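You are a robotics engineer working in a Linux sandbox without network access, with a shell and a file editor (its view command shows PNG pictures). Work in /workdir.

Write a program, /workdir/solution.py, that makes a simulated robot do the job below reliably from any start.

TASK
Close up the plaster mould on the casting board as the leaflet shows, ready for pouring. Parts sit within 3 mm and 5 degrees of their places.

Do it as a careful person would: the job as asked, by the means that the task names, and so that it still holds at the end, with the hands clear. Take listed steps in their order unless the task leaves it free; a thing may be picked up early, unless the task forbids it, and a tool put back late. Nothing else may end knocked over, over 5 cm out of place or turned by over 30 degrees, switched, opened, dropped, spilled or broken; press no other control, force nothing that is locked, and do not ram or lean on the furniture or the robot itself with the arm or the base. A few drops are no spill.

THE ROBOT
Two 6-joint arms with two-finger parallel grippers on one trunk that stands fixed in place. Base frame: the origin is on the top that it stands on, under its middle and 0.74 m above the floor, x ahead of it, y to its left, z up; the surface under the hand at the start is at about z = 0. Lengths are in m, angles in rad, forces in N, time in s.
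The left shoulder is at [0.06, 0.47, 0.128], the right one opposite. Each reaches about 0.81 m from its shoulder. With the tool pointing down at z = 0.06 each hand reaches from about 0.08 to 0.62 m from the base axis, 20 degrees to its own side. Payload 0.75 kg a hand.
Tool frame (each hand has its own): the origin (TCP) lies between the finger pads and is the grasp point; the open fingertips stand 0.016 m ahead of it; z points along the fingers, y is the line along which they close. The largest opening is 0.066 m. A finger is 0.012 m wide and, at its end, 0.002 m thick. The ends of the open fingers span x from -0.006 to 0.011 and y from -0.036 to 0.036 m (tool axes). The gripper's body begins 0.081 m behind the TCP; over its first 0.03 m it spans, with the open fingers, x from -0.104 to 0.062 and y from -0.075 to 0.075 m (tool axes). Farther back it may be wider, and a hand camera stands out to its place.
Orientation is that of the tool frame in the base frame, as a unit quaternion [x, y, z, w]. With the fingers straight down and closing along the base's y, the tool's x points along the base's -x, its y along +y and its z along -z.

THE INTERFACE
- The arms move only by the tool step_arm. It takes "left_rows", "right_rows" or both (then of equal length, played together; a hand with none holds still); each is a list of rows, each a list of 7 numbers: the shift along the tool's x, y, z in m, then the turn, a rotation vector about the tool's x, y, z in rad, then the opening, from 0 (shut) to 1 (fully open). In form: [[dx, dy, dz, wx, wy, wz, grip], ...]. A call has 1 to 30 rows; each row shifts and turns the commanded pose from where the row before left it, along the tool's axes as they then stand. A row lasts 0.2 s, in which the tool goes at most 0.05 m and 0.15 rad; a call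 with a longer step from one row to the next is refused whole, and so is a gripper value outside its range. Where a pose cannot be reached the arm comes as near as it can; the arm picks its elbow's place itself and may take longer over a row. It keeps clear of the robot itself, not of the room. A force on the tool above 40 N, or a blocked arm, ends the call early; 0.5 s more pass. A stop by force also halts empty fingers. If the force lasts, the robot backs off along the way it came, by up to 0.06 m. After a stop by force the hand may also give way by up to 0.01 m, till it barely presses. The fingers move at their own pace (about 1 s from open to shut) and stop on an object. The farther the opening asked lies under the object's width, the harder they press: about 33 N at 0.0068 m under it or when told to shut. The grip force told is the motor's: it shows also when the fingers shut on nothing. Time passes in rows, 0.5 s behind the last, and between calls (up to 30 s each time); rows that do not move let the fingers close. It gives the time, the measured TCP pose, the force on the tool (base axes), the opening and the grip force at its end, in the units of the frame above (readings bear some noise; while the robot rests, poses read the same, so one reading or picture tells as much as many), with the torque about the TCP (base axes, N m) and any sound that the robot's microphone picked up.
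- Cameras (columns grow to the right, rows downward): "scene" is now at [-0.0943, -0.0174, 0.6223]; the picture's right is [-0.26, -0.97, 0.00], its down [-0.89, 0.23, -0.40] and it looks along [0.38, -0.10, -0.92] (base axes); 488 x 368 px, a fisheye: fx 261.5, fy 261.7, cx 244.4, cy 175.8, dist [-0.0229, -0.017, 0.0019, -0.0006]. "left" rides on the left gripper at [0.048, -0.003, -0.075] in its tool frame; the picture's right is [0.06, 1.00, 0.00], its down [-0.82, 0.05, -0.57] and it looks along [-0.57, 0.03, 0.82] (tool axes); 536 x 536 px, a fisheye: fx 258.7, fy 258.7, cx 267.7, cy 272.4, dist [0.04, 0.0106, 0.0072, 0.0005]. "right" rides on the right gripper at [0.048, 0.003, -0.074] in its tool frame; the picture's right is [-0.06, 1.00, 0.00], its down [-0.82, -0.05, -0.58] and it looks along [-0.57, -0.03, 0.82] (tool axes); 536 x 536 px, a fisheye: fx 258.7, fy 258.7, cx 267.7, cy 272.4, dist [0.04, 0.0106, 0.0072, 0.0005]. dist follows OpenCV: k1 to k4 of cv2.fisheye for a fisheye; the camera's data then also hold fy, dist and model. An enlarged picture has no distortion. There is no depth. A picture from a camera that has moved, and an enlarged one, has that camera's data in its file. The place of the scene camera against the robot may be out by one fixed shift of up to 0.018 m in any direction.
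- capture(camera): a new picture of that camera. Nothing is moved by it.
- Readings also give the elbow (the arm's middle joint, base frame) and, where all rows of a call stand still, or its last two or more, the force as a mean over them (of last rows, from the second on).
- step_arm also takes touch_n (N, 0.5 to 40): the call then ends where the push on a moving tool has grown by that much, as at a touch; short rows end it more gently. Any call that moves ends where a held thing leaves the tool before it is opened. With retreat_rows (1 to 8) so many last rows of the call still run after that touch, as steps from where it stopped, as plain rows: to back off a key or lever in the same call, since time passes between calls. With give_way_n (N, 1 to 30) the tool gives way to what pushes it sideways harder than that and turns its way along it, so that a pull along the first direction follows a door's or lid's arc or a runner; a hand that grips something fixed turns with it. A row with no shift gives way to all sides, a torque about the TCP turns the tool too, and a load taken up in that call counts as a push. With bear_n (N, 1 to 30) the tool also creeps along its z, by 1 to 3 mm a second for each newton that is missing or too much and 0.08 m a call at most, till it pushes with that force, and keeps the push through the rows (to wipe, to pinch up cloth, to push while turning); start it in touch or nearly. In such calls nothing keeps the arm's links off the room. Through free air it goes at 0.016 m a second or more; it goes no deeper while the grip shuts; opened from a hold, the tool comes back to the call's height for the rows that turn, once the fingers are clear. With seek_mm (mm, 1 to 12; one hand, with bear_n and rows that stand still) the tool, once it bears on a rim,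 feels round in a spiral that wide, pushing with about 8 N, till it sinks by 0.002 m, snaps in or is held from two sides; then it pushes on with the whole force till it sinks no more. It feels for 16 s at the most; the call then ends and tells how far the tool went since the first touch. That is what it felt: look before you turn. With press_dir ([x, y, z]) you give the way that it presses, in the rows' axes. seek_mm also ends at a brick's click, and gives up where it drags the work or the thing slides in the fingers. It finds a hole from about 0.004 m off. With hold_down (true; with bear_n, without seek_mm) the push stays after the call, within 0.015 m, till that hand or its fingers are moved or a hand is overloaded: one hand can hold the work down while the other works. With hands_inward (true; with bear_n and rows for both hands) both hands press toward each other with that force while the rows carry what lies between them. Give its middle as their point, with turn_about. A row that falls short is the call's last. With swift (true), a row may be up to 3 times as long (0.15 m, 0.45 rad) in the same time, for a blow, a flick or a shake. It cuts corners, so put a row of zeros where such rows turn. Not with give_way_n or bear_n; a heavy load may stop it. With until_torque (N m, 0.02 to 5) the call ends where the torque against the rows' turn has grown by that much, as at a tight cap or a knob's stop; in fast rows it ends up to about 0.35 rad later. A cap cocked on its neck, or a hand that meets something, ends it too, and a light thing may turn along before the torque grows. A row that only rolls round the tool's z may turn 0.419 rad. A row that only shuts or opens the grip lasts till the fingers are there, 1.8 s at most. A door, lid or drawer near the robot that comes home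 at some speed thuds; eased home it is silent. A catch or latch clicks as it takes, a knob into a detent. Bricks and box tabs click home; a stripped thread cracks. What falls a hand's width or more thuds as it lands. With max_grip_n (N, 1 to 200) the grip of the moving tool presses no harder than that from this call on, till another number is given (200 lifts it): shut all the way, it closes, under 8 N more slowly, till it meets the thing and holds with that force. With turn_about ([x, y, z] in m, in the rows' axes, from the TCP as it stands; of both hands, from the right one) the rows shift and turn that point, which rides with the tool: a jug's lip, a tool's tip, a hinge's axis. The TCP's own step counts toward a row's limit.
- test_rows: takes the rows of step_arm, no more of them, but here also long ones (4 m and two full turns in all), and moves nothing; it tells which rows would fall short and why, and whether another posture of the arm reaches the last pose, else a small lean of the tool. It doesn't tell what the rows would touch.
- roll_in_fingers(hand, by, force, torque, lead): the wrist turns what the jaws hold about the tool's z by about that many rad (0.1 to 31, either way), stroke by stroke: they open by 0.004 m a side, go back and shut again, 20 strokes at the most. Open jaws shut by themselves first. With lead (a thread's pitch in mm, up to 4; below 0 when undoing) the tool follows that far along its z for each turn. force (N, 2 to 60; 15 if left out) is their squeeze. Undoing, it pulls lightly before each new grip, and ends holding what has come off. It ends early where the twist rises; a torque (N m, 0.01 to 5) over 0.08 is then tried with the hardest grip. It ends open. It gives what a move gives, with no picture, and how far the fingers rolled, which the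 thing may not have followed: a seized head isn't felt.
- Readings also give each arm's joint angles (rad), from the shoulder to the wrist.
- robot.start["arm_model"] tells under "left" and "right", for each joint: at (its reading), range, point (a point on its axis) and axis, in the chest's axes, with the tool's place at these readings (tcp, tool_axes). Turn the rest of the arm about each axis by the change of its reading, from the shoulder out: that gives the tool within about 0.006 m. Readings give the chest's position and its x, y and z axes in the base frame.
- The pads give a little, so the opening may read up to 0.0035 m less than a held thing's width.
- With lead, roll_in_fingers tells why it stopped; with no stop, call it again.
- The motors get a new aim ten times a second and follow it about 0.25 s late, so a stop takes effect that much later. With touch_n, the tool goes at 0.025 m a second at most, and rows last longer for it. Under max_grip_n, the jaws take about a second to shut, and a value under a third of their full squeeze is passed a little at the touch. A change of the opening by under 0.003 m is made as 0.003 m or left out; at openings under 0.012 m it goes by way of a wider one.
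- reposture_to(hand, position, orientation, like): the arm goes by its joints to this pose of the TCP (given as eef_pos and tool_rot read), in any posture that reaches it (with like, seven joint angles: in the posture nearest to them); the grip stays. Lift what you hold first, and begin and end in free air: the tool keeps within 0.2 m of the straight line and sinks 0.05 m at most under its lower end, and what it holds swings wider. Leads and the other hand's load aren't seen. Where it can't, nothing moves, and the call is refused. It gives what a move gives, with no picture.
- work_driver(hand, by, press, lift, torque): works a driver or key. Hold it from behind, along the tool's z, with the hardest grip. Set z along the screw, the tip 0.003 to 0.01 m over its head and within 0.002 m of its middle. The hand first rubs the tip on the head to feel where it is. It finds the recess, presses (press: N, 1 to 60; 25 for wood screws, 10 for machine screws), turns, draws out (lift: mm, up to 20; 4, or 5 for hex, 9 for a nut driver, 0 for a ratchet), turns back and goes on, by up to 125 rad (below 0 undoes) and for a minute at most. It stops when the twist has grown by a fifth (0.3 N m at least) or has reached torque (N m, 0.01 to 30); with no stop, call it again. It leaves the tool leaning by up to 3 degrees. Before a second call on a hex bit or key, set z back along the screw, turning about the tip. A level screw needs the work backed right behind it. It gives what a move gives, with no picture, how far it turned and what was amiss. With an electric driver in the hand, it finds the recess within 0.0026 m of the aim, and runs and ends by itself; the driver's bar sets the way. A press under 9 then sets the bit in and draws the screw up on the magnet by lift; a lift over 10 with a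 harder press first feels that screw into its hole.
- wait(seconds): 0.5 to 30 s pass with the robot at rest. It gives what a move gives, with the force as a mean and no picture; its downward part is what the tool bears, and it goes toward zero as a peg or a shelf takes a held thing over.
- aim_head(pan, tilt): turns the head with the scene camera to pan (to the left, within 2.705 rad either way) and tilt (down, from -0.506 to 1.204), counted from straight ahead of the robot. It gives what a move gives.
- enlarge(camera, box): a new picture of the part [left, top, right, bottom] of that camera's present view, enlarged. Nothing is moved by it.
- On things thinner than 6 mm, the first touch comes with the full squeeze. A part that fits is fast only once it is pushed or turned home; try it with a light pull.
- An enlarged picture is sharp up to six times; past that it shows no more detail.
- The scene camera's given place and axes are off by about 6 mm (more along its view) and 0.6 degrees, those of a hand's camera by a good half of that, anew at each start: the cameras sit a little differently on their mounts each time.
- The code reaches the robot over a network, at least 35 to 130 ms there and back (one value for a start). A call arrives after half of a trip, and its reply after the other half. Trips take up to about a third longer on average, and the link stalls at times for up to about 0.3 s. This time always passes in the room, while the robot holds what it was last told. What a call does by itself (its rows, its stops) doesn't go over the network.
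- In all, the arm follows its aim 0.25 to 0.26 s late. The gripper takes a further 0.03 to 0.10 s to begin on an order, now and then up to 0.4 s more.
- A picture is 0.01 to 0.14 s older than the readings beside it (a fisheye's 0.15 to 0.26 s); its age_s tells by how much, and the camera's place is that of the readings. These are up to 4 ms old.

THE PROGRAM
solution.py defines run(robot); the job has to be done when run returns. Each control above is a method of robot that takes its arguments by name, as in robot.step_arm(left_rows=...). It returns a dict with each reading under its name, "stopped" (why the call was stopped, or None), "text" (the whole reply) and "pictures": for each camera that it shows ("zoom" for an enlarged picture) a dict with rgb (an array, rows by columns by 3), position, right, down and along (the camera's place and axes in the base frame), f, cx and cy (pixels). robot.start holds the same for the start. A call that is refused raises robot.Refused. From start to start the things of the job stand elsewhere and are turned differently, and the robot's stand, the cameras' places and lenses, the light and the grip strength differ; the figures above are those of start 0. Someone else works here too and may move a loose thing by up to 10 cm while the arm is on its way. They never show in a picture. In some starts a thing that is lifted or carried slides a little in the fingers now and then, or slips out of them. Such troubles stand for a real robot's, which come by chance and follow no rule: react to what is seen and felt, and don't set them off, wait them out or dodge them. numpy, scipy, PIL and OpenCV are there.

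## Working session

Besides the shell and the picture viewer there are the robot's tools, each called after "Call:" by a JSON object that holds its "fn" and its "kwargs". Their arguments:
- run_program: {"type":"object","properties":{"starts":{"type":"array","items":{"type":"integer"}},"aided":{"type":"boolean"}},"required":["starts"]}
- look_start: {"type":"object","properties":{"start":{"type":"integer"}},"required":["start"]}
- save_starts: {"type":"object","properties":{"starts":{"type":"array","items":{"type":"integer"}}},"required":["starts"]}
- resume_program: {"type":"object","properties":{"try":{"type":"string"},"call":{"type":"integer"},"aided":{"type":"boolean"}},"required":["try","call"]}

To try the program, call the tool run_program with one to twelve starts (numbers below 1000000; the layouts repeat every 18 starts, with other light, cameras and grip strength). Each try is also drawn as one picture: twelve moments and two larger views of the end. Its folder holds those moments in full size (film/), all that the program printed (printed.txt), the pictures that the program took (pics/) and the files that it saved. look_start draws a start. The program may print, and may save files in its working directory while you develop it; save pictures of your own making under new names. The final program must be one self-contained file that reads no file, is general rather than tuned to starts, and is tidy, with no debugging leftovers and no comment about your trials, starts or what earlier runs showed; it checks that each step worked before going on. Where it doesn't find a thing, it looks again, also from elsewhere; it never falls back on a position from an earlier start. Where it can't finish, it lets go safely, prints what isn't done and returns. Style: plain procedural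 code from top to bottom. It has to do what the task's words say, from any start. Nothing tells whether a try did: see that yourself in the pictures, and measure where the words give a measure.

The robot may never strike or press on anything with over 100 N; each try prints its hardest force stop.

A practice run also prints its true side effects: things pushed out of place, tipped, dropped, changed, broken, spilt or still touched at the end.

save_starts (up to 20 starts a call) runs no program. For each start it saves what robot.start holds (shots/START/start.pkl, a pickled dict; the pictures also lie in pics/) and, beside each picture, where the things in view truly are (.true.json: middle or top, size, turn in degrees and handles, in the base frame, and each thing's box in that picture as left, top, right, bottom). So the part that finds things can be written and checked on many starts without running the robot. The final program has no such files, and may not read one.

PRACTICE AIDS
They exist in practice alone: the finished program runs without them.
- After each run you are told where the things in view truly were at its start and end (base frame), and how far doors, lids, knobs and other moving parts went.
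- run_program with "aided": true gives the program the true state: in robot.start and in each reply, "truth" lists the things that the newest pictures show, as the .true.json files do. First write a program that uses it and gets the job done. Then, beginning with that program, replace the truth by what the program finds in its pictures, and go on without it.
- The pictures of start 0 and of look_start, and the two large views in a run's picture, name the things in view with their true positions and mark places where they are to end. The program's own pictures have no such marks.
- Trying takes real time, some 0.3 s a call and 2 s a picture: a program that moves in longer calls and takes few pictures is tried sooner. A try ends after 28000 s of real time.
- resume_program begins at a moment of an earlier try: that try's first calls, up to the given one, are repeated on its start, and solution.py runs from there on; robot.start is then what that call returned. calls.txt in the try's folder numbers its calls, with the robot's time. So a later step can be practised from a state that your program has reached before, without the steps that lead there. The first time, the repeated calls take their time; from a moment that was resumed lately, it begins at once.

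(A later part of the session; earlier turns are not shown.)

```bash
cd /workdir && ls -la . src && cat build.sh && cat src/00_head.py src/10_shapes.py src/15_hand.py
```

```text
.:
total 124
drwxr-xr-x  9 agent agent  4096 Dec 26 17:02 .
drwxr-xr-x 22 root  root   4096 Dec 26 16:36 ..
drwxr-xr-x  2 agent agent  4096 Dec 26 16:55 __pycache__
-rwxr-xr-x  1 agent agent    48 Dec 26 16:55 build.sh
-rw-r--r--  1 agent agent  1675 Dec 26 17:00 c1.py
-rw-r--r--  1 agent agent  2051 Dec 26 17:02 c2.py
-rw-r--r--  1 agent agent 23507 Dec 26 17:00 core.py
-rw-r--r--  1 agent agent  2992 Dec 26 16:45 dev.py
-rw-r--r--  1 agent agent  9073 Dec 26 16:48 geo.py
-rw-r--r--  1 agent agent  1805 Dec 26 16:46 m1.py
-rw-r--r--  1 agent agent   600 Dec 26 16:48 m2.py
-rw-r--r--  1 agent agent  1891 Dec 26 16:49 m3.py
-rw-r--r--  1 agent agent  1002 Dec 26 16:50 m4.py
-rw-r--r--  1 agent agent  2648 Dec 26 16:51 m5.py
-rw-r--r--  1 agent agent  1929 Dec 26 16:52 m6.py
-rw-r--r--  1 agent agent   465 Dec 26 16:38 mont.py
drwxr-xr-x  2 agent agent  4096 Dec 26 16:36 pics
drwxr-xr-x 12 agent agent  4096 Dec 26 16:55 runs
drwxr-xr-x 20 agent agent  4096 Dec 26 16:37 shots
-rw-r--r--  1 agent agent  2143 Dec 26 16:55 solution.py
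drwxr-xr-x  2 agent agent  4096 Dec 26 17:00 src
drwxr-xr-x  3 agent agent  4096 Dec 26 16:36 start0
drwxr-xr-x  2 agent agent  4096 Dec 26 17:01 tmp
-rw-r--r--  1 agent agent  1275 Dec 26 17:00 viz.py

src:
total 40
drwxr-xr-x 2 agent agent  4096 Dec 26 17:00 .
drwxr-xr-x 9 agent agent  4096 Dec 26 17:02 ..
-rw-r--r-- 1 agent agent  1500 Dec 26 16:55 00_head.py
-rw-r--r-- 1 agent agent  5857 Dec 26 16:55 10_shapes.py
-rw-r--r-- 1 agent agent  1884 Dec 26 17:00 15_hand.py
-rw-r--r-- 1 agent agent 11858 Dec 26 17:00 20_vision.py
-rw-r--r-- 1 agent agent  2408 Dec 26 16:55 30_kin.py
#!/bin/bash
cd /workdir; cat src/*.py > core.py
"""Close up the plaster mould: foot piece, left half, right half, keeper frame, collar, sieve."""
from types import SimpleNamespace

import cv2
import numpy as np
from scipy.spatial.transform import Rotation

MM = 0.001
DEG = np.pi / 180
UP = np.array([0.0, 0.0, 1.0])


# ---------------------------------------------------------------- poses

def pose(place=(0, 0, 0), turn=(0, 0, 0)):
    T = np.eye(4)
    T[:3, :3] = Rotation.from_rotvec(turn).as_matrix()
    T[:3, 3] = place
    return T


def upright(x, y, z=0.0, yaw=0.0):
    return pose((x, y, z), (0, 0, yaw))


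def inverse(T):
    out = np.eye(4)
    out[:3, :3] = T[:3, :3].T
    out[:3, 3] = -T[:3, :3].T @ T[:3, 3]
    return out


def carried(T, points):
    return points @ T[:3, :3].T + T[:3, 3]


def shifted(T, by):
    out = T.copy()
    out[:3, 3] += by
    return out


def moved(T, step):
    """T shifted by step[:3] and turned by step[3:] about its own origin, along the outer axes."""
    out = shifted(T, step[:3])
    out[:3, :3] = Rotation.from_rotvec(step[3:]).as_matrix() @ T[:3, :3]
    return out


def gap(A, B):
    """The step that moves A onto B."""
    return np.r_[B[:3, 3] - A[:3, 3], Rotation.from_matrix(B[:3, :3] @ A[:3, :3].T).as_rotvec()]


def yaw_of(T):
    return np.arctan2(T[1, 0] - T[0, 1], T[0, 0] + T[1, 1])


def tilt_of(T):
    return np.arccos(np.clip(T[2, 2], -1, 1))


def wrapped(angle):
    return (angle + np.pi) % (2 * np.pi) - np.pi


def norm(v):
    return float(np.linalg.norm(v))


# ---------------------------------------------------------------- shapes (drawn in mm)

def line(a, b):
    a, b = np.array(a, float), np.array(b, float)
    n = max(1, round(norm(b - a) / 2.5))
    along = (np.arange(n)[:, None] + 0.5) / n
    return np.c_[(a + along * (b - a)) * MM, np.tile((b - a) / norm(b - a), (n, 1))]


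def chain(*corners):
    return np.vstack([line(a, b) for a, b in zip(corners, corners[1:])])


def oblong(x0, x1, y0, y1, z):
    return chain((x0, y0, z), (x1, y0, z), (x1, y1, z), (x0, y1, z), (x0, y0, z))


def block(x0, x1, y0, y1, z0, z1):
    posts = [line((x, y, z0), (x, y, z1)) for x in (x0, x1) for y in (y0, y1)]
    return np.vstack([oblong(x0, x1, y0, y1, z0), oblong(x0, x1, y0, y1, z1), *posts])


def arc(radius, z, reach=np.pi):
    n = max(16, round(radius * reach))
    a = ((np.arange(n) + 0.5) / n * 2 - 1) * reach
    return np.c_[radius * MM * np.cos(a), radius * MM * np.sin(a), np.full(n, z * MM), -np.sin(a), np.cos(a), 0 * a]


def off_box(x, y, z, x0, x1, y0, y1, z0, z1):
    """How far points lie outside a box; below 0 inside."""
    flat = np.maximum(np.maximum(x0 - x, x - x1), np.maximum(y0 - y, y - y1))
    return np.maximum(flat, np.maximum(z0 - z, z - z1))


def off_drum(r, z, radius, z0, z1):
    return np.maximum(r - radius, np.maximum(z0 - z, z - z1))


def off_board(x, y, z):
    x, y = np.abs(x), np.abs(y)
    rails = np.maximum(off_box(x, y, z, 45, 55.2, -99, 75.2, 0, 21.4), 0.6 * (z - 21.4) - 0.8 * (x - 48))
    plate = np.minimum(off_box(x, y, z, -99, 65, -99, 100, 0, 12), off_box(x, y, z, -99, 11.6, -99, 122, 0, 4))
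    return np.minimum(np.minimum(plate, rails), off_drum(np.hypot(x, y), z, np.minimum(6, 25.4 - z), 0, 21.4))


def off_half(x, y, z):
    r = np.hypot(x, y)
    body = np.minimum(off_box(x, y, z, 0, 36, -44, 44, 0, 78), off_box(x, y, z, 0, 42, -40, 40, 0, 41.5))
    bore = np.interp(z, (18.5, 18.6, 29.5, 70.9, 71), (25, 17.5, 22, 23.8, 27))
    return np.maximum(body, bore - r)


def off_frame(x, y, z):
    x, y = np.abs(x), np.abs(y)
    window = np.minimum(36.6 - x, 44.6 - y) + np.maximum(np.abs(z - 7) - 4.5, 0)
    bars = np.maximum(off_box(x, y, z, -99, 46.6, -99, 54.6, 0, 14), window)
    return np.minimum(bars, off_box(x, y, z, 42, 76, -99, 10.6, 0, 14))


def off_foot(x, y, z):
    r = np.hypot(x, y)
    drum = np.minimum(off_drum(r, z, np.minimum(24, 41 - z), 0, 18), off_drum(r, z, np.minimum(14, 32.5 - z), 0, 22))
    return np.maximum(drum, -off_drum(r, z, 6.5, -9, 11))


def off_collar(x, y, z):
    r = np.hypot(x, y)
    drum = np.minimum(off_drum(r, z, 29, 6.5, 26), off_drum(r, z, np.minimum(26, 24.5 + z), 0, 26))
    return np.maximum(drum, np.maximum(20.4, z - 3.6) - r)


def off_sieve(x, y, z):
    r = np.hypot(x, y)
    drum = np.minimum(off_drum(r, z, 27, 8, 34), off_drum(r, z, np.minimum(19.5, 18 + z), 0, 34))
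    return np.maximum(drum, -off_drum(r, z, 24, 11, 99))


def board_edges():
    edges = [block(-65, 65, -100, 100, 0, 12), arc(6, 12), arc(4, 21.4)]
    for s in (1, -1):
        section = [(45 * s, 12), (45 * s, 17.4), (48 * s, 21.4), (55.2 * s, 21.4), (55.2 * s, 12)]
        edges += [line((x, -75.2, z), (x, 75.2, z)) for x, z in section]
        edges += [chain(*[(x, y, z) for x, z in section + section[:1]]) for y in (-75.2, 75.2)]
        edges.append(chain((-11.6, 100 * s, 4), (-11.6, 122 * s, 4), (11.6, 122 * s, 4), (11.6, 100 * s, 4)))
    return np.vstack(edges)


def half_edges():
    section = [(44, 0), (25, 0), (25, 18.5), (17.5, 18.5), (22, 29.5), (23.8, 71), (27, 71), (27, 78), (44, 78)]
    edges = [line((36, -44, 78), (36, 44, 78)), block(36, 42, -40, 40, 0, 41.5)]
    edges += [arc(r, z, np.pi / 2) for r, z in ((25, 0), (17.5, 18.5), (23.8, 71), (27, 78))]
    for s in (1, -1):
        edges.append(chain(*[(0, s * y, z) for y, z in section + section[:1]]))
        edges.append(chain((0, 44 * s, 0), (36, 44 * s, 0), (36, 44 * s, 78), (0, 44 * s, 78)))
    return np.vstack(edges)


def frame_edges():
    edges = [block(-46.6, 46.6, -54.6, 54.6, 0, 14), oblong(-39.1, 39.1, -47.1, 47.1, 14),
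             oblong(-36.6, 36.6, -44.6, 44.6, 11.5), oblong(-36.6, 36.6, -44.6, 44.6, 2.5),
             block(46.6, 76, -10.6, 10.6, 0, 14), block(-76, -46.6, -10.6, 10.6, 0, 14)]
    edges = np.vstack(edges)
    seam = (np.abs(np.abs(edges[:, 0]) - 46.6 * MM) < 1e-6) & (np.abs(edges[:, 1]) < 10.5 * MM)
    return edges[~seam]


def make_shape(off, edges, drums, colour, middle, height):
    """A solid: its distance function, sharp edges, round walls, colour and points on its skin."""
    grid = np.mgrid[-125:126:2.0, -125:126:2.0, 0.6:height:1.6].reshape(3, -1)
    depth = off(*grid)
    skin = grid.T[(depth < 0) & (depth > -1.7)] * MM
    skin = skin[np.random.default_rng(0).permutation(len(skin))[:500]]
    middle = np.array([middle, 0, height / 2]) * MM
    return SimpleNamespace(
        off=lambda p: off(p[..., 0] / MM, p[..., 1] / MM, p[..., 2] / MM) * MM,
        edges=np.vstack(edges), drums=drums, colour=colour, skin=skin, middle=middle, height=height * MM,
        radius=np.linalg.norm(skin - middle, axis=1).max() + 3 * MM)


SHAPES = {
    "board": make_shape(off_board, [board_edges()], [(6, 12, 19.4)], "wood", 0, 21.4),
    "foot": make_shape(off_foot, [arc(24, 0), arc(24, 17), arc(14, 18), arc(10.5, 22)], [(24, 0, 17)], "white", 0, 22),
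    "half": make_shape(off_half, [half_edges()], [], "white", 21, 78),
    "frame": make_shape(off_frame, [frame_edges()], [], "red", 0, 14),
    "collar": make_shape(off_collar, [arc(29, 26), arc(29, 6.5), arc(22.4, 26), arc(20.4, 24), arc(20.4, 0), arc(26, 1.5)],
                         [(29, 6.5, 26)], "white", 0, 26),
    "sieve": make_shape(off_sieve, [arc(27, 34), arc(24, 34), arc(27, 8), arc(18, 11.2)], [(27, 8, 34)], "green", 0, 34),
}


def shape_of(name):
    return SHAPES[name.split()[-1]]


def off_fingers(x, y, z, opening):
    back = 16 - z
    y = np.abs(y) - opening / 2
    wide = np.abs(x - 2.5) - np.minimum(5.5 + 0.37 * back, 32)
    thick = np.maximum(np.minimum(0.09 * back, 4) - y, y - np.minimum(1.5 + 0.4 * back, 27))
    return np.maximum(np.maximum(0.94 * wide, 0.93 * thick), np.maximum(-back, back - 96))


def finger_shape(opening):
    """The fingers and their slide as something that hides other things from the hand's camera."""
    def off(p):
        x, y, z = p[..., 0] / MM, p[..., 1] / MM, p[..., 2] / MM
        return (np.minimum(off_fingers(x, y, z, opening / MM), off_box(x, y, z, -20, 24, -77, 77, -100, -78)) - 1.2) * MM
    return SimpleNamespace(off=off, middle=np.array([0, 0, -0.05]), radius=0.1)


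def fingertip_edges(opening):
    y = opening / MM / 2
    return np.vstack([part for s in (1, -1) for part in (
        np.repeat(line((7.66, s * y, 16), (-2.66, s * y, 16)), 3, axis=0),
        line((-2.66, s * y, 16), (-16.24, s * (y + 3.76), -24)),
        line((7.66, s * (y + 1.3), 16), (15, s * (y + 6.75), -9)))])


def hand_points(opening):
    """Points on the fingers and the gripper's body, each with the radius that it stands for."""
    points = []
    for back in (0.5, 4, 8, 13, 19, 26, 34, 44, 56, 66, 80):
        wide, inner, outer = min(5.5 + 0.37 * back, 32), min(0.09 * back, 4), min(1.5 + 0.4 * back, 27)
        points += [(2.5 + a * wide, s * (opening / MM / 2 + y), 16 - back, 0)
                   for a in (-1, 0, 1) for s in (1, -1) for y in (inner, outer)]
    points += [(x, y, -88, 13) for x in (-6, 16) for y in np.linspace(-66, 66, 7)]
    points += [(52, 0, -80, 14), (38, 0, -86, 8), (-45, 0, -122, 20), (-10, 0, -120, 34)]
    points += [(x, y, z, 17) for x, z in ((-93, -110), (-72, -120)) for y in (-9, 9)]
    points += [(0, 0, z, 36) for z in (-150, -175, -200)]
    return np.array(points) * MM
```

```bash
cd /workdir && cat src/20_vision.py src/30_kin.py
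```

```text
# ---------------------------------------------------------------- pictures

def ramp(x, zero, one):
    return np.clip((x - zero) / (one - zero), 0, 1)


def make_view(picture):
    """A picture with its lens and the place of its camera as the robot reads it."""
    U, _, V = np.linalg.svd(np.array([picture["right"], picture["down"], picture["along"]], float).T)
    read = pose(picture["position"])
    read[:3, :3] = U @ V
    rgb = cv2.GaussianBlur(np.asarray(picture["rgb"], np.float32), (0, 0), 0.8)
    return SimpleNamespace(rgb=rgb, read=read, place=read, dist=picture.get("dist"), maps={},
                           focal=np.array([picture["f"], picture.get("fy", picture["f"])]),
                           centre=np.array([picture["cx"], picture["cy"]]), cast=np.zeros(2))


def tints(rgb):
    logs = np.log(rgb + 6)
    return logs[..., 0] - logs[..., 1], logs[..., 2] - logs[..., 1]


def colour_cast(view):
    """How far the blue of the table is tinted in this camera."""
    u, v = tints(view.rgb[::4, ::4].reshape(-1, 3))
    table = (v - u > 0.16) & (v > 0.03) & (view.rgb[::4, ::4, 2].ravel() > 65)
    if table.sum() < 200:
        return np.zeros(2)
    return np.clip([np.median(u[table]) + 0.27, np.median(v[table]) - 0.19], -0.15, 0.15)


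def colour_map(view, colour):
    """How much each pixel looks like this material, from 0 to 1."""
    if colour not in view.maps:
        u, v = tints(view.rgb)
        u, v, bright = u - view.cast[0], v - view.cast[1], view.rgb.max(axis=2)
        view.maps[colour] = {
            "wood": lambda: ramp(v, -0.18, -0.36) * ramp(u, -0.06, 0.06) * ramp(u, 0.7, 0.55),
            "red": lambda: ramp(u, 0.3, 0.55) * ramp(v, -0.5, -0.35) * ramp(bright, 45, 70),
            "green": lambda: ramp(u, -0.12, -0.3) * ramp(v, -0.02, -0.18),
            "white": lambda: ramp(v - u, 0.24, 0.12) * ramp(v, -0.45, -0.3) * ramp(u, 0.4, 0.25) * ramp(bright, 70, 115),
        }[colour]().astype(np.float32)
    return view.maps[colour]


def project(view, points):
    p = (points - view.place[:3, 3]) @ view.place[:3, :3]
    if view.dist is None:
        scale = 1 / np.maximum(p[..., 2], 1e-3)
    else:
        r = np.hypot(p[..., 0], p[..., 1]) + 1e-9
        angle = np.minimum(np.arctan2(r, p[..., 2]), 1.6)
        scale = angle * np.polyval([*view.dist[::-1], 1], angle ** 2) / r
    return p[..., :2] * scale[..., None] * view.focal + view.centre


def in_picture(view, pixels):
    height, width = view.rgb.shape[:2]
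    inside = (pixels > 3).all(axis=-1) & (pixels < [width - 4, height - 4]).all(axis=-1)
    if view.dist is not None:
        inside &= np.linalg.norm(pixels - view.centre, axis=-1) < 0.53 * width
    return inside


def sample(image, pixels):
    flat = pixels.reshape(-1, 2).astype(np.float32)
    padded = np.resize(flat, (-(-len(flat) // 512), 512, 2))
    values = cv2.remap(image, padded, None, cv2.INTER_LINEAR, borderMode=cv2.BORDER_REPLICATE)
    return values.reshape(-1, *image.shape[2:])[:len(flat)].reshape(*pixels.shape[:-1], *image.shape[2:])


def edge_pixels(view, points, ways):
    """Where edge points show, and the unit vector across the edge there."""
    pixels = project(view, points)
    along = project(view, points + 1e-4 * ways) - pixels
    along /= np.linalg.norm(along, axis=-1, keepdims=True) + 1e-12
    return pixels, along[..., ::-1] * [-1, 1]


def in_sight(points, eye, bodies):
    """Which points no body hides from the eye."""
    seen = np.ones(len(points), bool)
    for shape, T in bodies:
        local = carried(inverse(T), points)
        ray = carried(inverse(T), eye) - local
        length = np.linalg.norm(ray, axis=1)
        ray /= length[:, None]
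        nearest = ((shape.middle - local) * ray).sum(axis=1)
        chord = shape.radius ** 2 - ((shape.middle - local) ** 2).sum(axis=1) + nearest ** 2
        half = np.sqrt(np.maximum(chord, 0))
        first, last = np.maximum(nearest - half, 0.8 * MM), np.minimum(nearest + half, length - 0.008)
        test = np.flatnonzero(seen & (chord > 0) & (last > first))
        far = first[test, None] + (last - first)[test, None] * np.linspace(0, 1, 56) ** 1.5
        seen[test] = shape.off(local[test, None] + far[..., None] * ray[test, None]).min(axis=1) > -0.05 * MM
    return seen


def outline(view, bodies, hiders=()):
    """The edges of the bodies that this view shows: points and their directions."""
    eye, found = view.place[:3, 3], []
    for shape, T in bodies:
        edges, (x, y, _) = [shape.edges], carried(inverse(T), eye)
        for radius, low, high in shape.drums:
            spread = np.arccos(min(1, radius * MM / max(np.hypot(x, y), 1e-6)))
            for a in np.arctan2(y, x) + np.array([spread, -spread]):
                rim = (radius * np.cos(a), radius * np.sin(a))
                edges.append(line((*rim, low), (*rim, high)))
        edges = np.vstack(edges)
        found.append(np.c_[carried(T, edges[:, :3]), edges[:, 3:] @ T[:3, :3].T])
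    edges = np.vstack(found)
    edges = edges[in_picture(view, project(view, edges[:, :3]))]
    return edges[in_sight(edges[:, :3], eye, [*bodies, *hiders])]


def find_edges(view, pixels, across, reach):
    """Offset of the nearest clear edge across each model edge, and how clear it is (0 to 1)."""
    step = max(0.5, reach / 16)
    offsets = np.arange(-reach - 2 * step, reach + 2.01 * step, step)
    track = pixels[:, None] + offsets[:, None] * across[:, None]
    along = across[:, None, ::-1] * [1, -1]
    profile = sum(sample(view.rgb, track + k * along) for k in (-2, 0, 2)) / 3
    slope = np.linalg.norm(profile[:, 2:] - profile[:, :-2], axis=2) / (2 * step)
    inner, offsets = slope[:, 1:-1], offsets[2:-2]
    peaks = (inner >= slope[:, :-2]) & (inner > slope[:, 2:]) & (inner > 2)
    merit = peaks * np.sqrt(np.minimum(inner, 40)) * np.exp(-0.5 * (offsets / (0.6 * reach)) ** 2)
    rows, best = np.arange(len(pixels)), merit.argmax(axis=1)
    a, b, c = (slope[rows, best + k] for k in range(3))
    fine = np.clip(0.5 * (a - c) / (a - 2 * b + c - 1e-9), -1, 1)
    return offsets[best] + step * fine, np.minimum(b / 12, 1) * (merit[rows, best] > 0)


def about_point(step, pivot):
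    """The motion that turns by step[3:] about the pivot and shifts by step[:3]."""
    T = pose(turn=step[3:])
    T[:3, 3] = pivot + step[:3] - T[:3, :3] @ pivot
    return T


def fit_edges(views, edges_in, pivot, spread, start=np.zeros(6), reaches=(6, 4, 3, 2.5, 2, 2)):
    """Move a model so that its edges lie on those of the views.

    edges_in(view, motion) gives the model's visible edges; spread is what is expected of each part
    of the step. Gives the motion, the share of edges found and how well the step is known."""
    step, prior = np.array(start, float), np.diag(1 / np.square(spread))
    for turn, reach in enumerate(reaches):
        motion = about_point(step, pivot)
        if turn in (0, len(reaches) // 2):
            models = [edges_in(view, motion) for view in views]
            models = [(carried(inverse(motion), e[:, :3]), e[:, 3:] @ motion[:3, :3]) for e in models]
        known, pull, hits, count = prior.copy(), -prior @ step, 0, 0
        for view, (points, ways) in zip(views, models):
            if not len(points):
                continue
            points = carried(motion, points)
            pixels, across = edge_pixels(view, points, ways @ motion[:3, :3].T)
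            offset, clear = find_edges(view, pixels, across, reach)
            rate = np.stack([((project(view, points + 1e-5 * e) - pixels) * across).sum(axis=1) / 1e-5
                             for e in np.eye(3)], axis=1)
            slack = 0.35 + 0.15 * MM * np.linalg.norm(rate, axis=1)
            weight = clear / (1 + (offset / np.maximum(0.3 * reach, slack)) ** 2) ** 2 / (3 * slack) ** 2
            J = np.c_[rate, np.cross(points - pivot - step[:3], rate)]
            known += J.T @ (J * weight[:, None])
            pull += J.T @ (weight * offset)
            hits += ((np.abs(offset) < 2 * slack) & (clear > 0.25)).sum()
            count += len(points)
        step += np.linalg.solve(known, pull)
    return SimpleNamespace(step=step, motion=about_point(step, pivot), share=hits / max(count, 1), hits=hits,
                           known=known)


def slopes(view, blur):
    if blur not in view.maps:
        soft = cv2.GaussianBlur(view.rgb, (0, 0), blur)
        dx, dy = cv2.Sobel(soft, -1, 1, 0) * blur / 8, cv2.Sobel(soft, -1, 0, 1) * blur / 8
        view.maps[blur] = np.dstack([(dx * dx).sum(axis=2), 2 * (dx * dy).sum(axis=2), (dy * dy).sum(axis=2)])
    return view.maps[blur]


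def likeness(view, edges, patches, turns, shifts, blur):
    """For many trial poses at once: how well edges and coloured patches match the view."""
    def place(points):
        return points @ turns.transpose(0, 2, 1) + shifts[:, None]
    pixels, n = edge_pixels(view, place(edges[:, :3]), edges[:, 3:] @ turns.transpose(0, 2, 1))
    s = sample(slopes(view, blur), pixels)
    across = s[..., 0] * n[..., 0] ** 2 + s[..., 1] * n[..., 0] * n[..., 1] + s[..., 2] * n[..., 1] ** 2
    clear = np.sqrt(np.maximum(across - 2 * (s[..., 0] + s[..., 2] - across), 0))
    merit = (clear / (clear + 10) * in_picture(view, pixels)).mean(axis=1)
    total = max(1, sum(len(points) for _, points in patches))
    for colour, points in patches:
        merit += 0.5 * sample(colour_map(view, colour), project(view, place(points))).sum(axis=1) / total
    return merit


def patches_of(view, bodies, hiders, most=120):
    """Points of the bodies that must show their colour in this view."""
    patches = []
    for shape, T in bodies:
        points = carried(T, shape.skin[:most])
        points = points[in_picture(view, project(view, points))]
        others = [body for body in (*bodies, *hiders) if body[1] is not T]
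        points = points[in_sight(points, view.place[:3, 3], others)]
        if len(points):
            patches.append((shape.colour, points))
    return patches


def search_pose(view, edges, patches, pivot, spread, rng):
    """A wide random search for the step that brings a model onto the view."""
    edges = edges[rng.permutation(len(edges))[:200]]
    distance = np.median(np.linalg.norm(edges[:, :3] - view.place[:3, 3], axis=1))
    lever = np.median(np.linalg.norm(edges[:, :3] - pivot, axis=1))
    width = view.focal[0] * max(max(spread[:3]), max(spread[3:]) * lever) / distance
    steps = rng.normal(size=(600, 6)) * spread
    steps[0] = 0
    for scale in (0.5, 0.35, 0.25, 0.18, 0.12, 0.08, 0.05, 0.03):
        blur = min((1, 2, 4, 7), key=lambda b: abs(b - 0.4 * scale * width))
        turns = Rotation.from_rotvec(steps[:, 3:]).as_matrix()
        merit = likeness(view, edges, patches, turns, pivot + steps[:, :3] - turns @ pivot, blur)
        merit -= 0.004 * np.square(steps / spread).sum(axis=1)
        best = steps[np.argsort(-merit)[:16]]
        drift = rng.normal(size=(240, 16)) @ (best - best.mean(axis=0)) / 5
        steps = np.r_[best, best[rng.integers(16, size=240)] + drift + rng.normal(size=(240, 6)) * spread * scale / 2]
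    return best[0]


def locate(views, bodies, hiders, pivot, spread, search=True, tries=1):
    """Fit the bodies, as one rigid group, to the views."""
    def edges_in(view, motion):
        return outline(view, [(shape, motion @ T) for shape, T in bodies], hiders)
    spread = np.array(spread, float)
    best = fit_edges(views, edges_in, pivot, spread)
    edges = outline(views[0], bodies, hiders)
    if search and len(edges) >= 10:
        patches = patches_of(views[0], bodies, hiders)
        for seed in range(tries):
            start = search_pose(views[0], edges, patches, pivot, spread, np.random.default_rng(seed))
            fit = fit_edges(views, edges_in, pivot, spread, start)
            if fit.share > best.share:
                best = fit
    return best


# ---------------------------------------------------------------- arm geometry

UPPER_ARM, FOREARM, HAND = 0.3059, 0.300, 0.1997
ELBOW_SET = np.arctan2(0.06, 0.3)
INWARD_SWING = 1.343            # farther in, the shoulder meets its own stand
FULL_OPENING = 0.066
CHAIN_TO_TOOL = np.array([[0.0, 0, 1], [0, 1, 0], [-1, 0, 0]])


def about(axis, angle):
    c, s = np.cos(angle), np.sin(angle)
    return np.array(([[1, 0, 0], [0, c, -s], [0, s, c]], [[c, 0, s], [0, 1, 0], [-s, 0, c]],
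                     [[c, -s, 0], [s, c, 0], [0, 0, 1]])[axis])


def forward(arm, q):
    """Tool pose at the joint angles q, with a point on each joint's axis and that axis."""
    swing = about(2, q[0])
    elbow = arm.shoulder + swing @ about(1, q[1] + ELBOW_SET) @ UP * UPPER_ARM
    fore = swing @ about(1, q[1] + q[2] - np.pi / 2)
    wrist = elbow + fore[:, 0] * FOREARM
    rolled = fore @ about(0, q[3])
    T = np.eye(4)
    T[:3, :3] = rolled @ about(1, q[4]) @ about(0, q[5]) @ CHAIN_TO_TOOL
    T[:3, 3] = wrist + HAND * T[:3, 2]
    points = np.array([arm.shoulder, arm.shoulder, elbow, wrist, wrist, wrist])
    return T, points, np.array([UP, swing[:, 1], swing[:, 1], fore[:, 0], rolled[:, 1], T[:3, 2]])


def joints_for(arm, T):
    v = T[:3, 3] - HAND * T[:3, 2] - arm.shoulder
    reach = norm(v)
    at_shoulder = np.arccos(np.clip((UPPER_ARM ** 2 + reach ** 2 - FOREARM ** 2) / (2 * UPPER_ARM * reach), -1, 1))
    bend = np.arccos(np.clip((reach ** 2 - UPPER_ARM ** 2 - FOREARM ** 2) / (2 * UPPER_ARM * FOREARM), -1, 1))
    q0 = np.arctan2(v[1], v[0])
    q1 = np.arctan2(np.hypot(v[0], v[1]), v[2]) - at_shoulder - ELBOW_SET
    q2 = bend + ELBOW_SET
    R = (about(2, q0) @ about(1, q1 + q2 - np.pi / 2)).T @ T[:3, :3] @ CHAIN_TO_TOOL.T
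    return np.array([q0, q1, q2, np.arctan2(R[1, 0], -R[2, 0]), np.arccos(np.clip(R[0, 0], -1, 1)),
                     np.arctan2(R[0, 1], R[0, 2])])


def jacobian(arm, q):
    T, points, axes = forward(arm, q)
    return np.r_[np.cross(axes, T[:3, 3] - points).T, axes.T]


def joint_room(arm, q):
    """Angle left before the nearest joint limit or the stretched wrist, scaled to the swing's."""
    inward = -arm.side * q[0]
    return min(INWARD_SWING - inward, inward + 0.9, (q[1] + 1.7) / 2, (1.15 - q[1]) / 2, (q[2] - 0.6) / 3,
               (3.0 - q[2]) / 2, (2.6 - abs(q[3])) / 2, (q[4] - 0.25) / 3, (2.1 - q[4]) / 2, (2.95 - abs(q[5])) / 3)
```

```bash
cd /workdir && cat dev.py viz.py c1.py c2.py mont.py; cat solution.py; ls runs shots/0 shots/0/*
```

```text
import numpy as np, pickle, time
from scipy.spatial.transform import Rotation as Rot
np.set_printoptions(precision=4,suppress=True,linewidth=200)
def pose(r,h):
    T=np.eye(4); T[:3,:3]=Rot.from_quat(r[h+'_tool_rot']).as_matrix(); T[:3,3]=r[h+'_eef_pos']; return T
def down(p,yaw_deg,tilt=(0,0,0)):
    """tool down; yaw 0 = tool x along -x base"""
    T=np.eye(4); T[:3,:3]=Rot.from_rotvec(np.radians(tilt)).as_matrix()@Rot.from_euler('z',yaw_deg,degrees=True).as_matrix()@np.diag([-1.,1,-1]); T[:3,3]=p; return T
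def rows(A,B,grip,step=0.03,turn=0.12,nmin=1):
    d=B[:3,3]-A[:3,3]; w=Rot.from_matrix(A[:3,:3].T@B[:3,:3]).as_rotvec()
    n=max(nmin,int(np.ceil(np.linalg.norm(d)/step)),int(np.ceil(np.linalg.norm(w)/turn)))
    out=[]
    for i in range(n):
        R=A[:3,:3]@Rot.from_rotvec(w*i/n).as_matrix()
        out.append([*map(float,R.T@d/n),*map(float,w/n),float(grip)])
    return out
def err(A,B):
    return np.r_[(B[:3,3]-A[:3,3])*1000,np.degrees(Rot.from_matrix(B[:3,:3]@A[:3,:3].T).as_rotvec())].round(2)
class Dev:
    def __init__(s,robot):
        s.robot=robot; s.r=robot.start; s.cmd={h:pose(s.r,h) for h in('left','right')}; s.grip={h:min(1,s.r[h+'_width']/0.066) for h in s.cmd}; s.log=[]
    def go(s,h,T,grip=None,step=0.03,turn=0.12,**kw):
        if grip is not None: s.grip[h]=grip
        rr=rows(s.cmd[h],T,s.grip[h],step,turn)
        for i in range(0,len(rr),30):
            s.r=s.robot.step_arm(**{h+'_rows':rr[i:i+30]},**kw)
            if s.r['stopped']: print('STOP',s.r['stopped']); break
        s.cmd[h]=T.copy()
        return s.r
    def show(s,h,tag=''):
        print(tag,h,'err',err(s.cmd[h],pose(s.r,h)),'F',s.r[h+'_ft_force'],'q',s.r[h+'_joint angles'],'w',s.r[h+'_width'])
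    def pic(s,cam,box=None,tag=''):
        r=s.robot.capture(camera=cam) if box is None else s.robot.enlarge(camera=cam,box=box)
        p=list(r['pictures'].values())[0]
        s.log.append(dict(cam=cam,box=box,tag=tag,pic=p,read={k:v for k,v in s.r.items() if k!='pictures'},truth=r.get('truth')))
        return p
    def save(s): pickle.dump(s.log,open('log.pkl','wb'))
def cam_T(p):
    R=np.array([p['right'],p['down'],p['along']],float).T
    U,_,V=np.linalg.svd(R); T=np.eye(4); T[:3,:3]=U@V; T[:3,3]=p['position']; return T
def proj_cam(p,X):
    X=np.atleast_2d(X)
    if 'dist' in p:
        r=np.hypot(X[:,0],X[:,1])+1e-12; th=np.arctan2(r,X[:,2]); k=p['dist']
        s=th*(1+k[0]*th**2+k[1]*th**4+k[2]*th**6+k[3]*th**8)/r
    else: s=1/X[:,2]
    return np.c_[p['f']*X[:,0]*s+p['cx'],p.get('fy',p['f'])*X[:,1]*s+p['cy']]
def proj(p,X,T=None):
    T=cam_T(p) if T is None else T
    return proj_cam(p,(np.atleast_2d(X)-T[:3,3])@T[:3,:3])
def zoom_at(D,cam,base,c,rad,tag=''):
    T=cam_T(base); c=np.array(c,float)
    pts=c+rad*np.array([T[:3,0],-T[:3,0],T[:3,1],-T[:3,1]])
    uv=proj(base,pts); lo=uv.min(0); hi=uv.max(0); H,W=base['rgb'].shape[:2]
    return D.pic(cam,[int(max(0,lo[0])),int(max(0,lo[1])),int(min(W,hi[0])),int(min(H,hi[1]))],tag)
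from core import *
from PIL import Image
np.set_printoptions(precision=4,suppress=True,linewidth=200)
def draw(view,bodies,hiders=(),col=(255,0,255),im=None):
    im=np.clip(view.rgb,0,255).astype('u1').copy() if im is None else im
    for u in project(view,outline(view,bodies,hiders)[:,:3]): cv2.circle(im,tuple(int(round(a*8)) for a in u),6,col,-1,cv2.LINE_AA,3)
    return im
def sheet(ims,cols,out='/workdir/tmp/a.png',sc=1):
    ims=[cv2.resize(i,None,fx=sc,fy=sc,interpolation=cv2.INTER_AREA) for i in ims]
    h=max(i.shape[0] for i in ims); w=max(i.shape[1] for i in ims); M=np.zeros((h*((len(ims)+cols-1)//cols),w*cols,3),'u1')
    for k,i in enumerate(ims): M[k//cols*h:k//cols*h+i.shape[0],k%cols*w:k%cols*w+i.shape[1]]=i
    Image.fromarray(M).save(out)
def fmt(g): return np.r_[g[:3]/MM,g[3:]/DEG].round(2)
def true_bodies(truth):
    out={}
    for t in truth:
        k=[n for n in SHAPES if n in t['name'].split()]
        if not k: continue
        k=k[0]; T=upright(*t['centre'][:2],t['foot_top_z'][0],t['yaw']*DEG)@pose((-SHAPES[k].middle[0],0,0))
        out[k if k!='half' else ('b half' if 'a half' in out else 'a half')]=T
    return out
def rpose(r,h):
    T=pose(r[h+'_eef_pos']); T[:3,:3]=Rotation.from_quat(r[h+'_tool_rot']).as_matrix(); return T
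from viz import *
import pickle,sys,time
run=sys.argv[1]
L=pickle.load(open(f'runs/{run}/log.pkl','rb')); W=true_bodies(L[-1]['truth'])
full=make_view(L[0]['pic']); cast=colour_cast(full)
V=[make_view(l['pic']) for l in L[1:8]]
for v in V: v.cast=cast
B=upright(.137,0); f=locate([V[0]],[(SHAPES['board'],B)],[],V[0].place[:3,3],[.012,.012,.01,.01,.01,.01],tries=2); print('board',f.share,fmt(f.step))
cam=inverse(f.motion)@V[0].place
for v in V: v.place=cam
for k,v in zip(W,V[1:]):
    f=locate([v],[(shape_of(k),W[k])],[],W[k][:3,3],[.008,.008,1e-5,1e-5,1e-5,.05]); print(k,round(f.share,2),fmt(f.step)); W[k]=f.motion@W[k]
W['board']=B
out=[];ims=[]
for l in L[8:-1]:
    if l['tag']=='fingers': continue
    h=l['cam']; v=make_view(l['pic']); v.cast=colour_cast(v); tool=rpose(l['read'],h); t=time.time()
    bodies=[(shape_of(k),T) for k,T in W.items() if k!='b half']
    f=locate([v],bodies,[(finger_shape(.066),tool)],tool[:3,3],[.012,.012,.012,.06,.06,.06],tries=2)
    v.place=inverse(f.motion)@v.read; tool2=inverse(f.motion)@tool
    f=locate([v],bodies,[(finger_shape(.066),tool2)],tool2[:3,3],[.012,.012,.012,.06,.06,.06],search=False)
    v.place=inverse(f.motion)@v.place; tool2=inverse(f.motion)@tool2
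    out.append(dict(h=h,tag=l['tag'],read=v.read,true=v.place,tool=tool,q=l['read'][h+'_joint angles'],cmd=l['cmd'],share=f.share,known=f.known,F=l['read'][h+'_ft_force']))
    if len(out)%13==1: ims.append(draw(v,bodies,[(finger_shape(.066),tool2)])); print(h,round(f.share,2),f.hits,fmt(gap(tool,tool2)),round(time.time()-t,2))
print(np.sort([o['share'] for o in out])[:20].round(2))
pickle.dump(out,open(f'tmp/cal_{run}.pkl','wb')); sheet(ims,4,sc=.7)
from viz import *
import pickle,sys
def skew(v): return np.cross(np.eye(3),v)
for run in ('010_start10','010_start32'):
  O=pickle.load(open(f'tmp/cal_{run}.pkl','rb'))
  for h,sg in (('left',1),('right',-1)):
    arm=SimpleNamespace(side=sg,shoulder=np.array([.06,sg*.47,.128]))
    D=[o for o in O if o['h']==h]
    def feats(o,names):
        T=o['tool']; q=joints_for(arm,T); J=jacobian(arm,q); R=T[:3,:3]; F=[]
        p=T[:3,3]-[.17,sg*.12,.17]
        RR=np.zeros((6,6)); RR[:3,:3]=R; RR[3:,3:]=R
        if 'base' in names: F.append(np.eye(6))
        if 'tool' in names: F.append(RR)
        if 'joint' in names: F.append(J)
        if 'sag' in names:
            _,P,A=forward(arm,q)
            tau=np.zeros(6)
            for m,c,js in ((0.8,(P[1]+P[2])/2,[1]),(0.7,(P[2]+P[3])/2,[1,2]),(0.7,carried(T,np.array([-.01,0,-.11])),[1,2,3,4,5])):
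                for j in js: tau[j]+=A[j]@np.cross(c-P[j],-UP*m*9.8)
            F.append((J*tau)[:,1:])
        if 'lin' in names: F+= [np.eye(6)*x for x in p]
        if 'linpos' in names: F+= [np.eye(6)[:,:3]*x for x in p]
        if 'fric' in names: F.append(J*np.clip((joints_for(arm,o['cmd'])-q)/.004,-1,1))
        if 'sin' in names: F+=[J*np.sin(q),J*np.cos(q)]
        if 'axis' in names: F+= [np.eye(6)*x for x in R[:2,2]]
        return np.hstack(F)
    Y=np.array([gap(o['tool'],o['true']@inverse(o['read'])@o['tool']) for o in D]); w=np.array([1,1,1,.2,.2,.2])
    for names in ('base','base tool','base tool joint','base tool joint sag','base tool joint sag fric','base tool joint sag sin','base tool joint sag lin','base tool joint sag sin fric lin'):
        X=np.array([feats(o,names.split()) for o in D]); A=(X*w[:,None]).reshape(-1,X.shape[2])
        c=np.linalg.solve(A.T@A+1e-5*np.eye(A.shape[1]),A.T@(Y*w).ravel()); r=Y-X@c
        if h=='left' or names in('base tool joint sag','base tool joint sag fric'): print(run[-2:],h,f'{names:34s}',fmt(r.std(0)))
        if names=='base tool joint sag fric': print('      ',fmt(c[:6]),fmt(c[6:12]),'\n      ',(c[12:]/DEG).round(2))
import sys
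from PIL import Image
# usage: mont.py out cols scale files...
out,cols,sc=sys.argv[1],int(sys.argv[2]),float(sys.argv[3])
ims=[Image.open(f).convert('RGB') for f in sys.argv[4:]]
ims=[i.resize((int(i.width*sc),int(i.height*sc)),Image.LANCZOS) for i in ims]
w=max(i.width for i in ims);h=max(i.height for i in ims)
rows=(len(ims)+cols-1)//cols
M=Image.new('RGB',(w*cols,h*rows))
for k,i in enumerate(ims): M.paste(i,((k%cols)*w,(k//cols)*h))
M.save(out)
import sys,re; sys.path.insert(0,'/workdir')
from dev import *
import core as C
from types import SimpleNamespace
def run(robot):
    D=Dev(robot); rng=np.random.default_rng(1)
    D.r=robot.aim_head(pan=0.0,tilt=1.2)
    b=D.pic('scene',None,'scene'); zoom_at(D,'scene',b,[0.137,0,0.01],0.15,'board')
    for t in robot.start['truth']:
        if t['name'].split()[-1] not in('leaflet','beaker'): zoom_at(D,'scene',b,t['centre'],0.1,t['name'])
    for h,sg in (('left',1),('right',-1)):
        arm=SimpleNamespace(side=sg,shoulder=np.array([.06,sg*.47,.128]))
        def goq(T):
            q0=C.joints_for(arm,D.cmd[h]); q1=C.joints_for(arm,T)
            Ts=[C.forward(arm,q0+(q1-q0)*t)[0] for t in np.linspace(0,1,8)]
            rr=[]
            for A,B in zip(Ts,Ts[1:]): rr+=rows(A,B,1,0.04,0.14)
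            for i in range(0,len(rr),30):
                D.r=robot.step_arm(**{h+'_rows':rr[i:i+30]})
                if D.r['stopped'] or 'out of reach' in D.r['text']: print('STOP',D.r['text'])
            D.cmd[h]=Ts[-1]
        home=down([0.25,sg*0.42,0.22],-sg*15)
        goq(home); D.pic(h,[140,180,400,440],'fingers')
        n=0
        while n<45:
            p=[rng.uniform(.1,.24),sg*rng.uniform(-.03,.3),rng.uniform(.13,.22)]
            T=down(p,rng.uniform(-180,180),(rng.normal()*20,rng.normal()*20,0)); q=C.joints_for(arm,T)
            cam=C.carried(T,np.array([.048,0,-.075])); v=np.array([.137,0,0])-cam; v=v@T[:3,:3]/np.linalg.norm(v)
            ext=C.carried(T,np.array([[-.11,0,-.1],[.06,0,-.08],[0,.08,-.08],[0,-.08,-.08],[0,0,-.2]]))
            if C.joint_room(arm,q)<0.03 or v@[-.57,0,.82]<.8 or v[0]<-.65 or ext[:,0].max()>.32 or ext[:,2].min()<.14 or ext[:,0].min()<.03: continue
            goq(T); n+=1; D.r=robot.wait(seconds=0.5); D.pic(h,None,'cal'); D.log[-1]['cmd']=D.cmd[h].copy()
            if n%9==0:
              for k in range(6):
                T=D.cmd[h].copy(); T[:3,3]+=rng.normal(size=3)*0.004; D.go(h,T); D.r=robot.wait(seconds=0.5); D.pic(h,None,'small'); D.log[-1]['cmd']=D.cmd[h].copy()
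        goq(home)
    D.log.append(dict(tag='truth',truth=robot.start['truth']))
    D.save()
shots/0/start.pkl

runs:
001_start0
003_start4
004_start4
005_start4
006_start4
007_start4
008_start22
009_start9
010_start10
010_start32

shots/0:
pics
start.pkl

shots/0/pics:
000_left.json
000_left.png
000_left.true.json
000_right.json
000_right.png
000_right.true.json
000_scene.json
000_scene.png
000_scene.true.json
```

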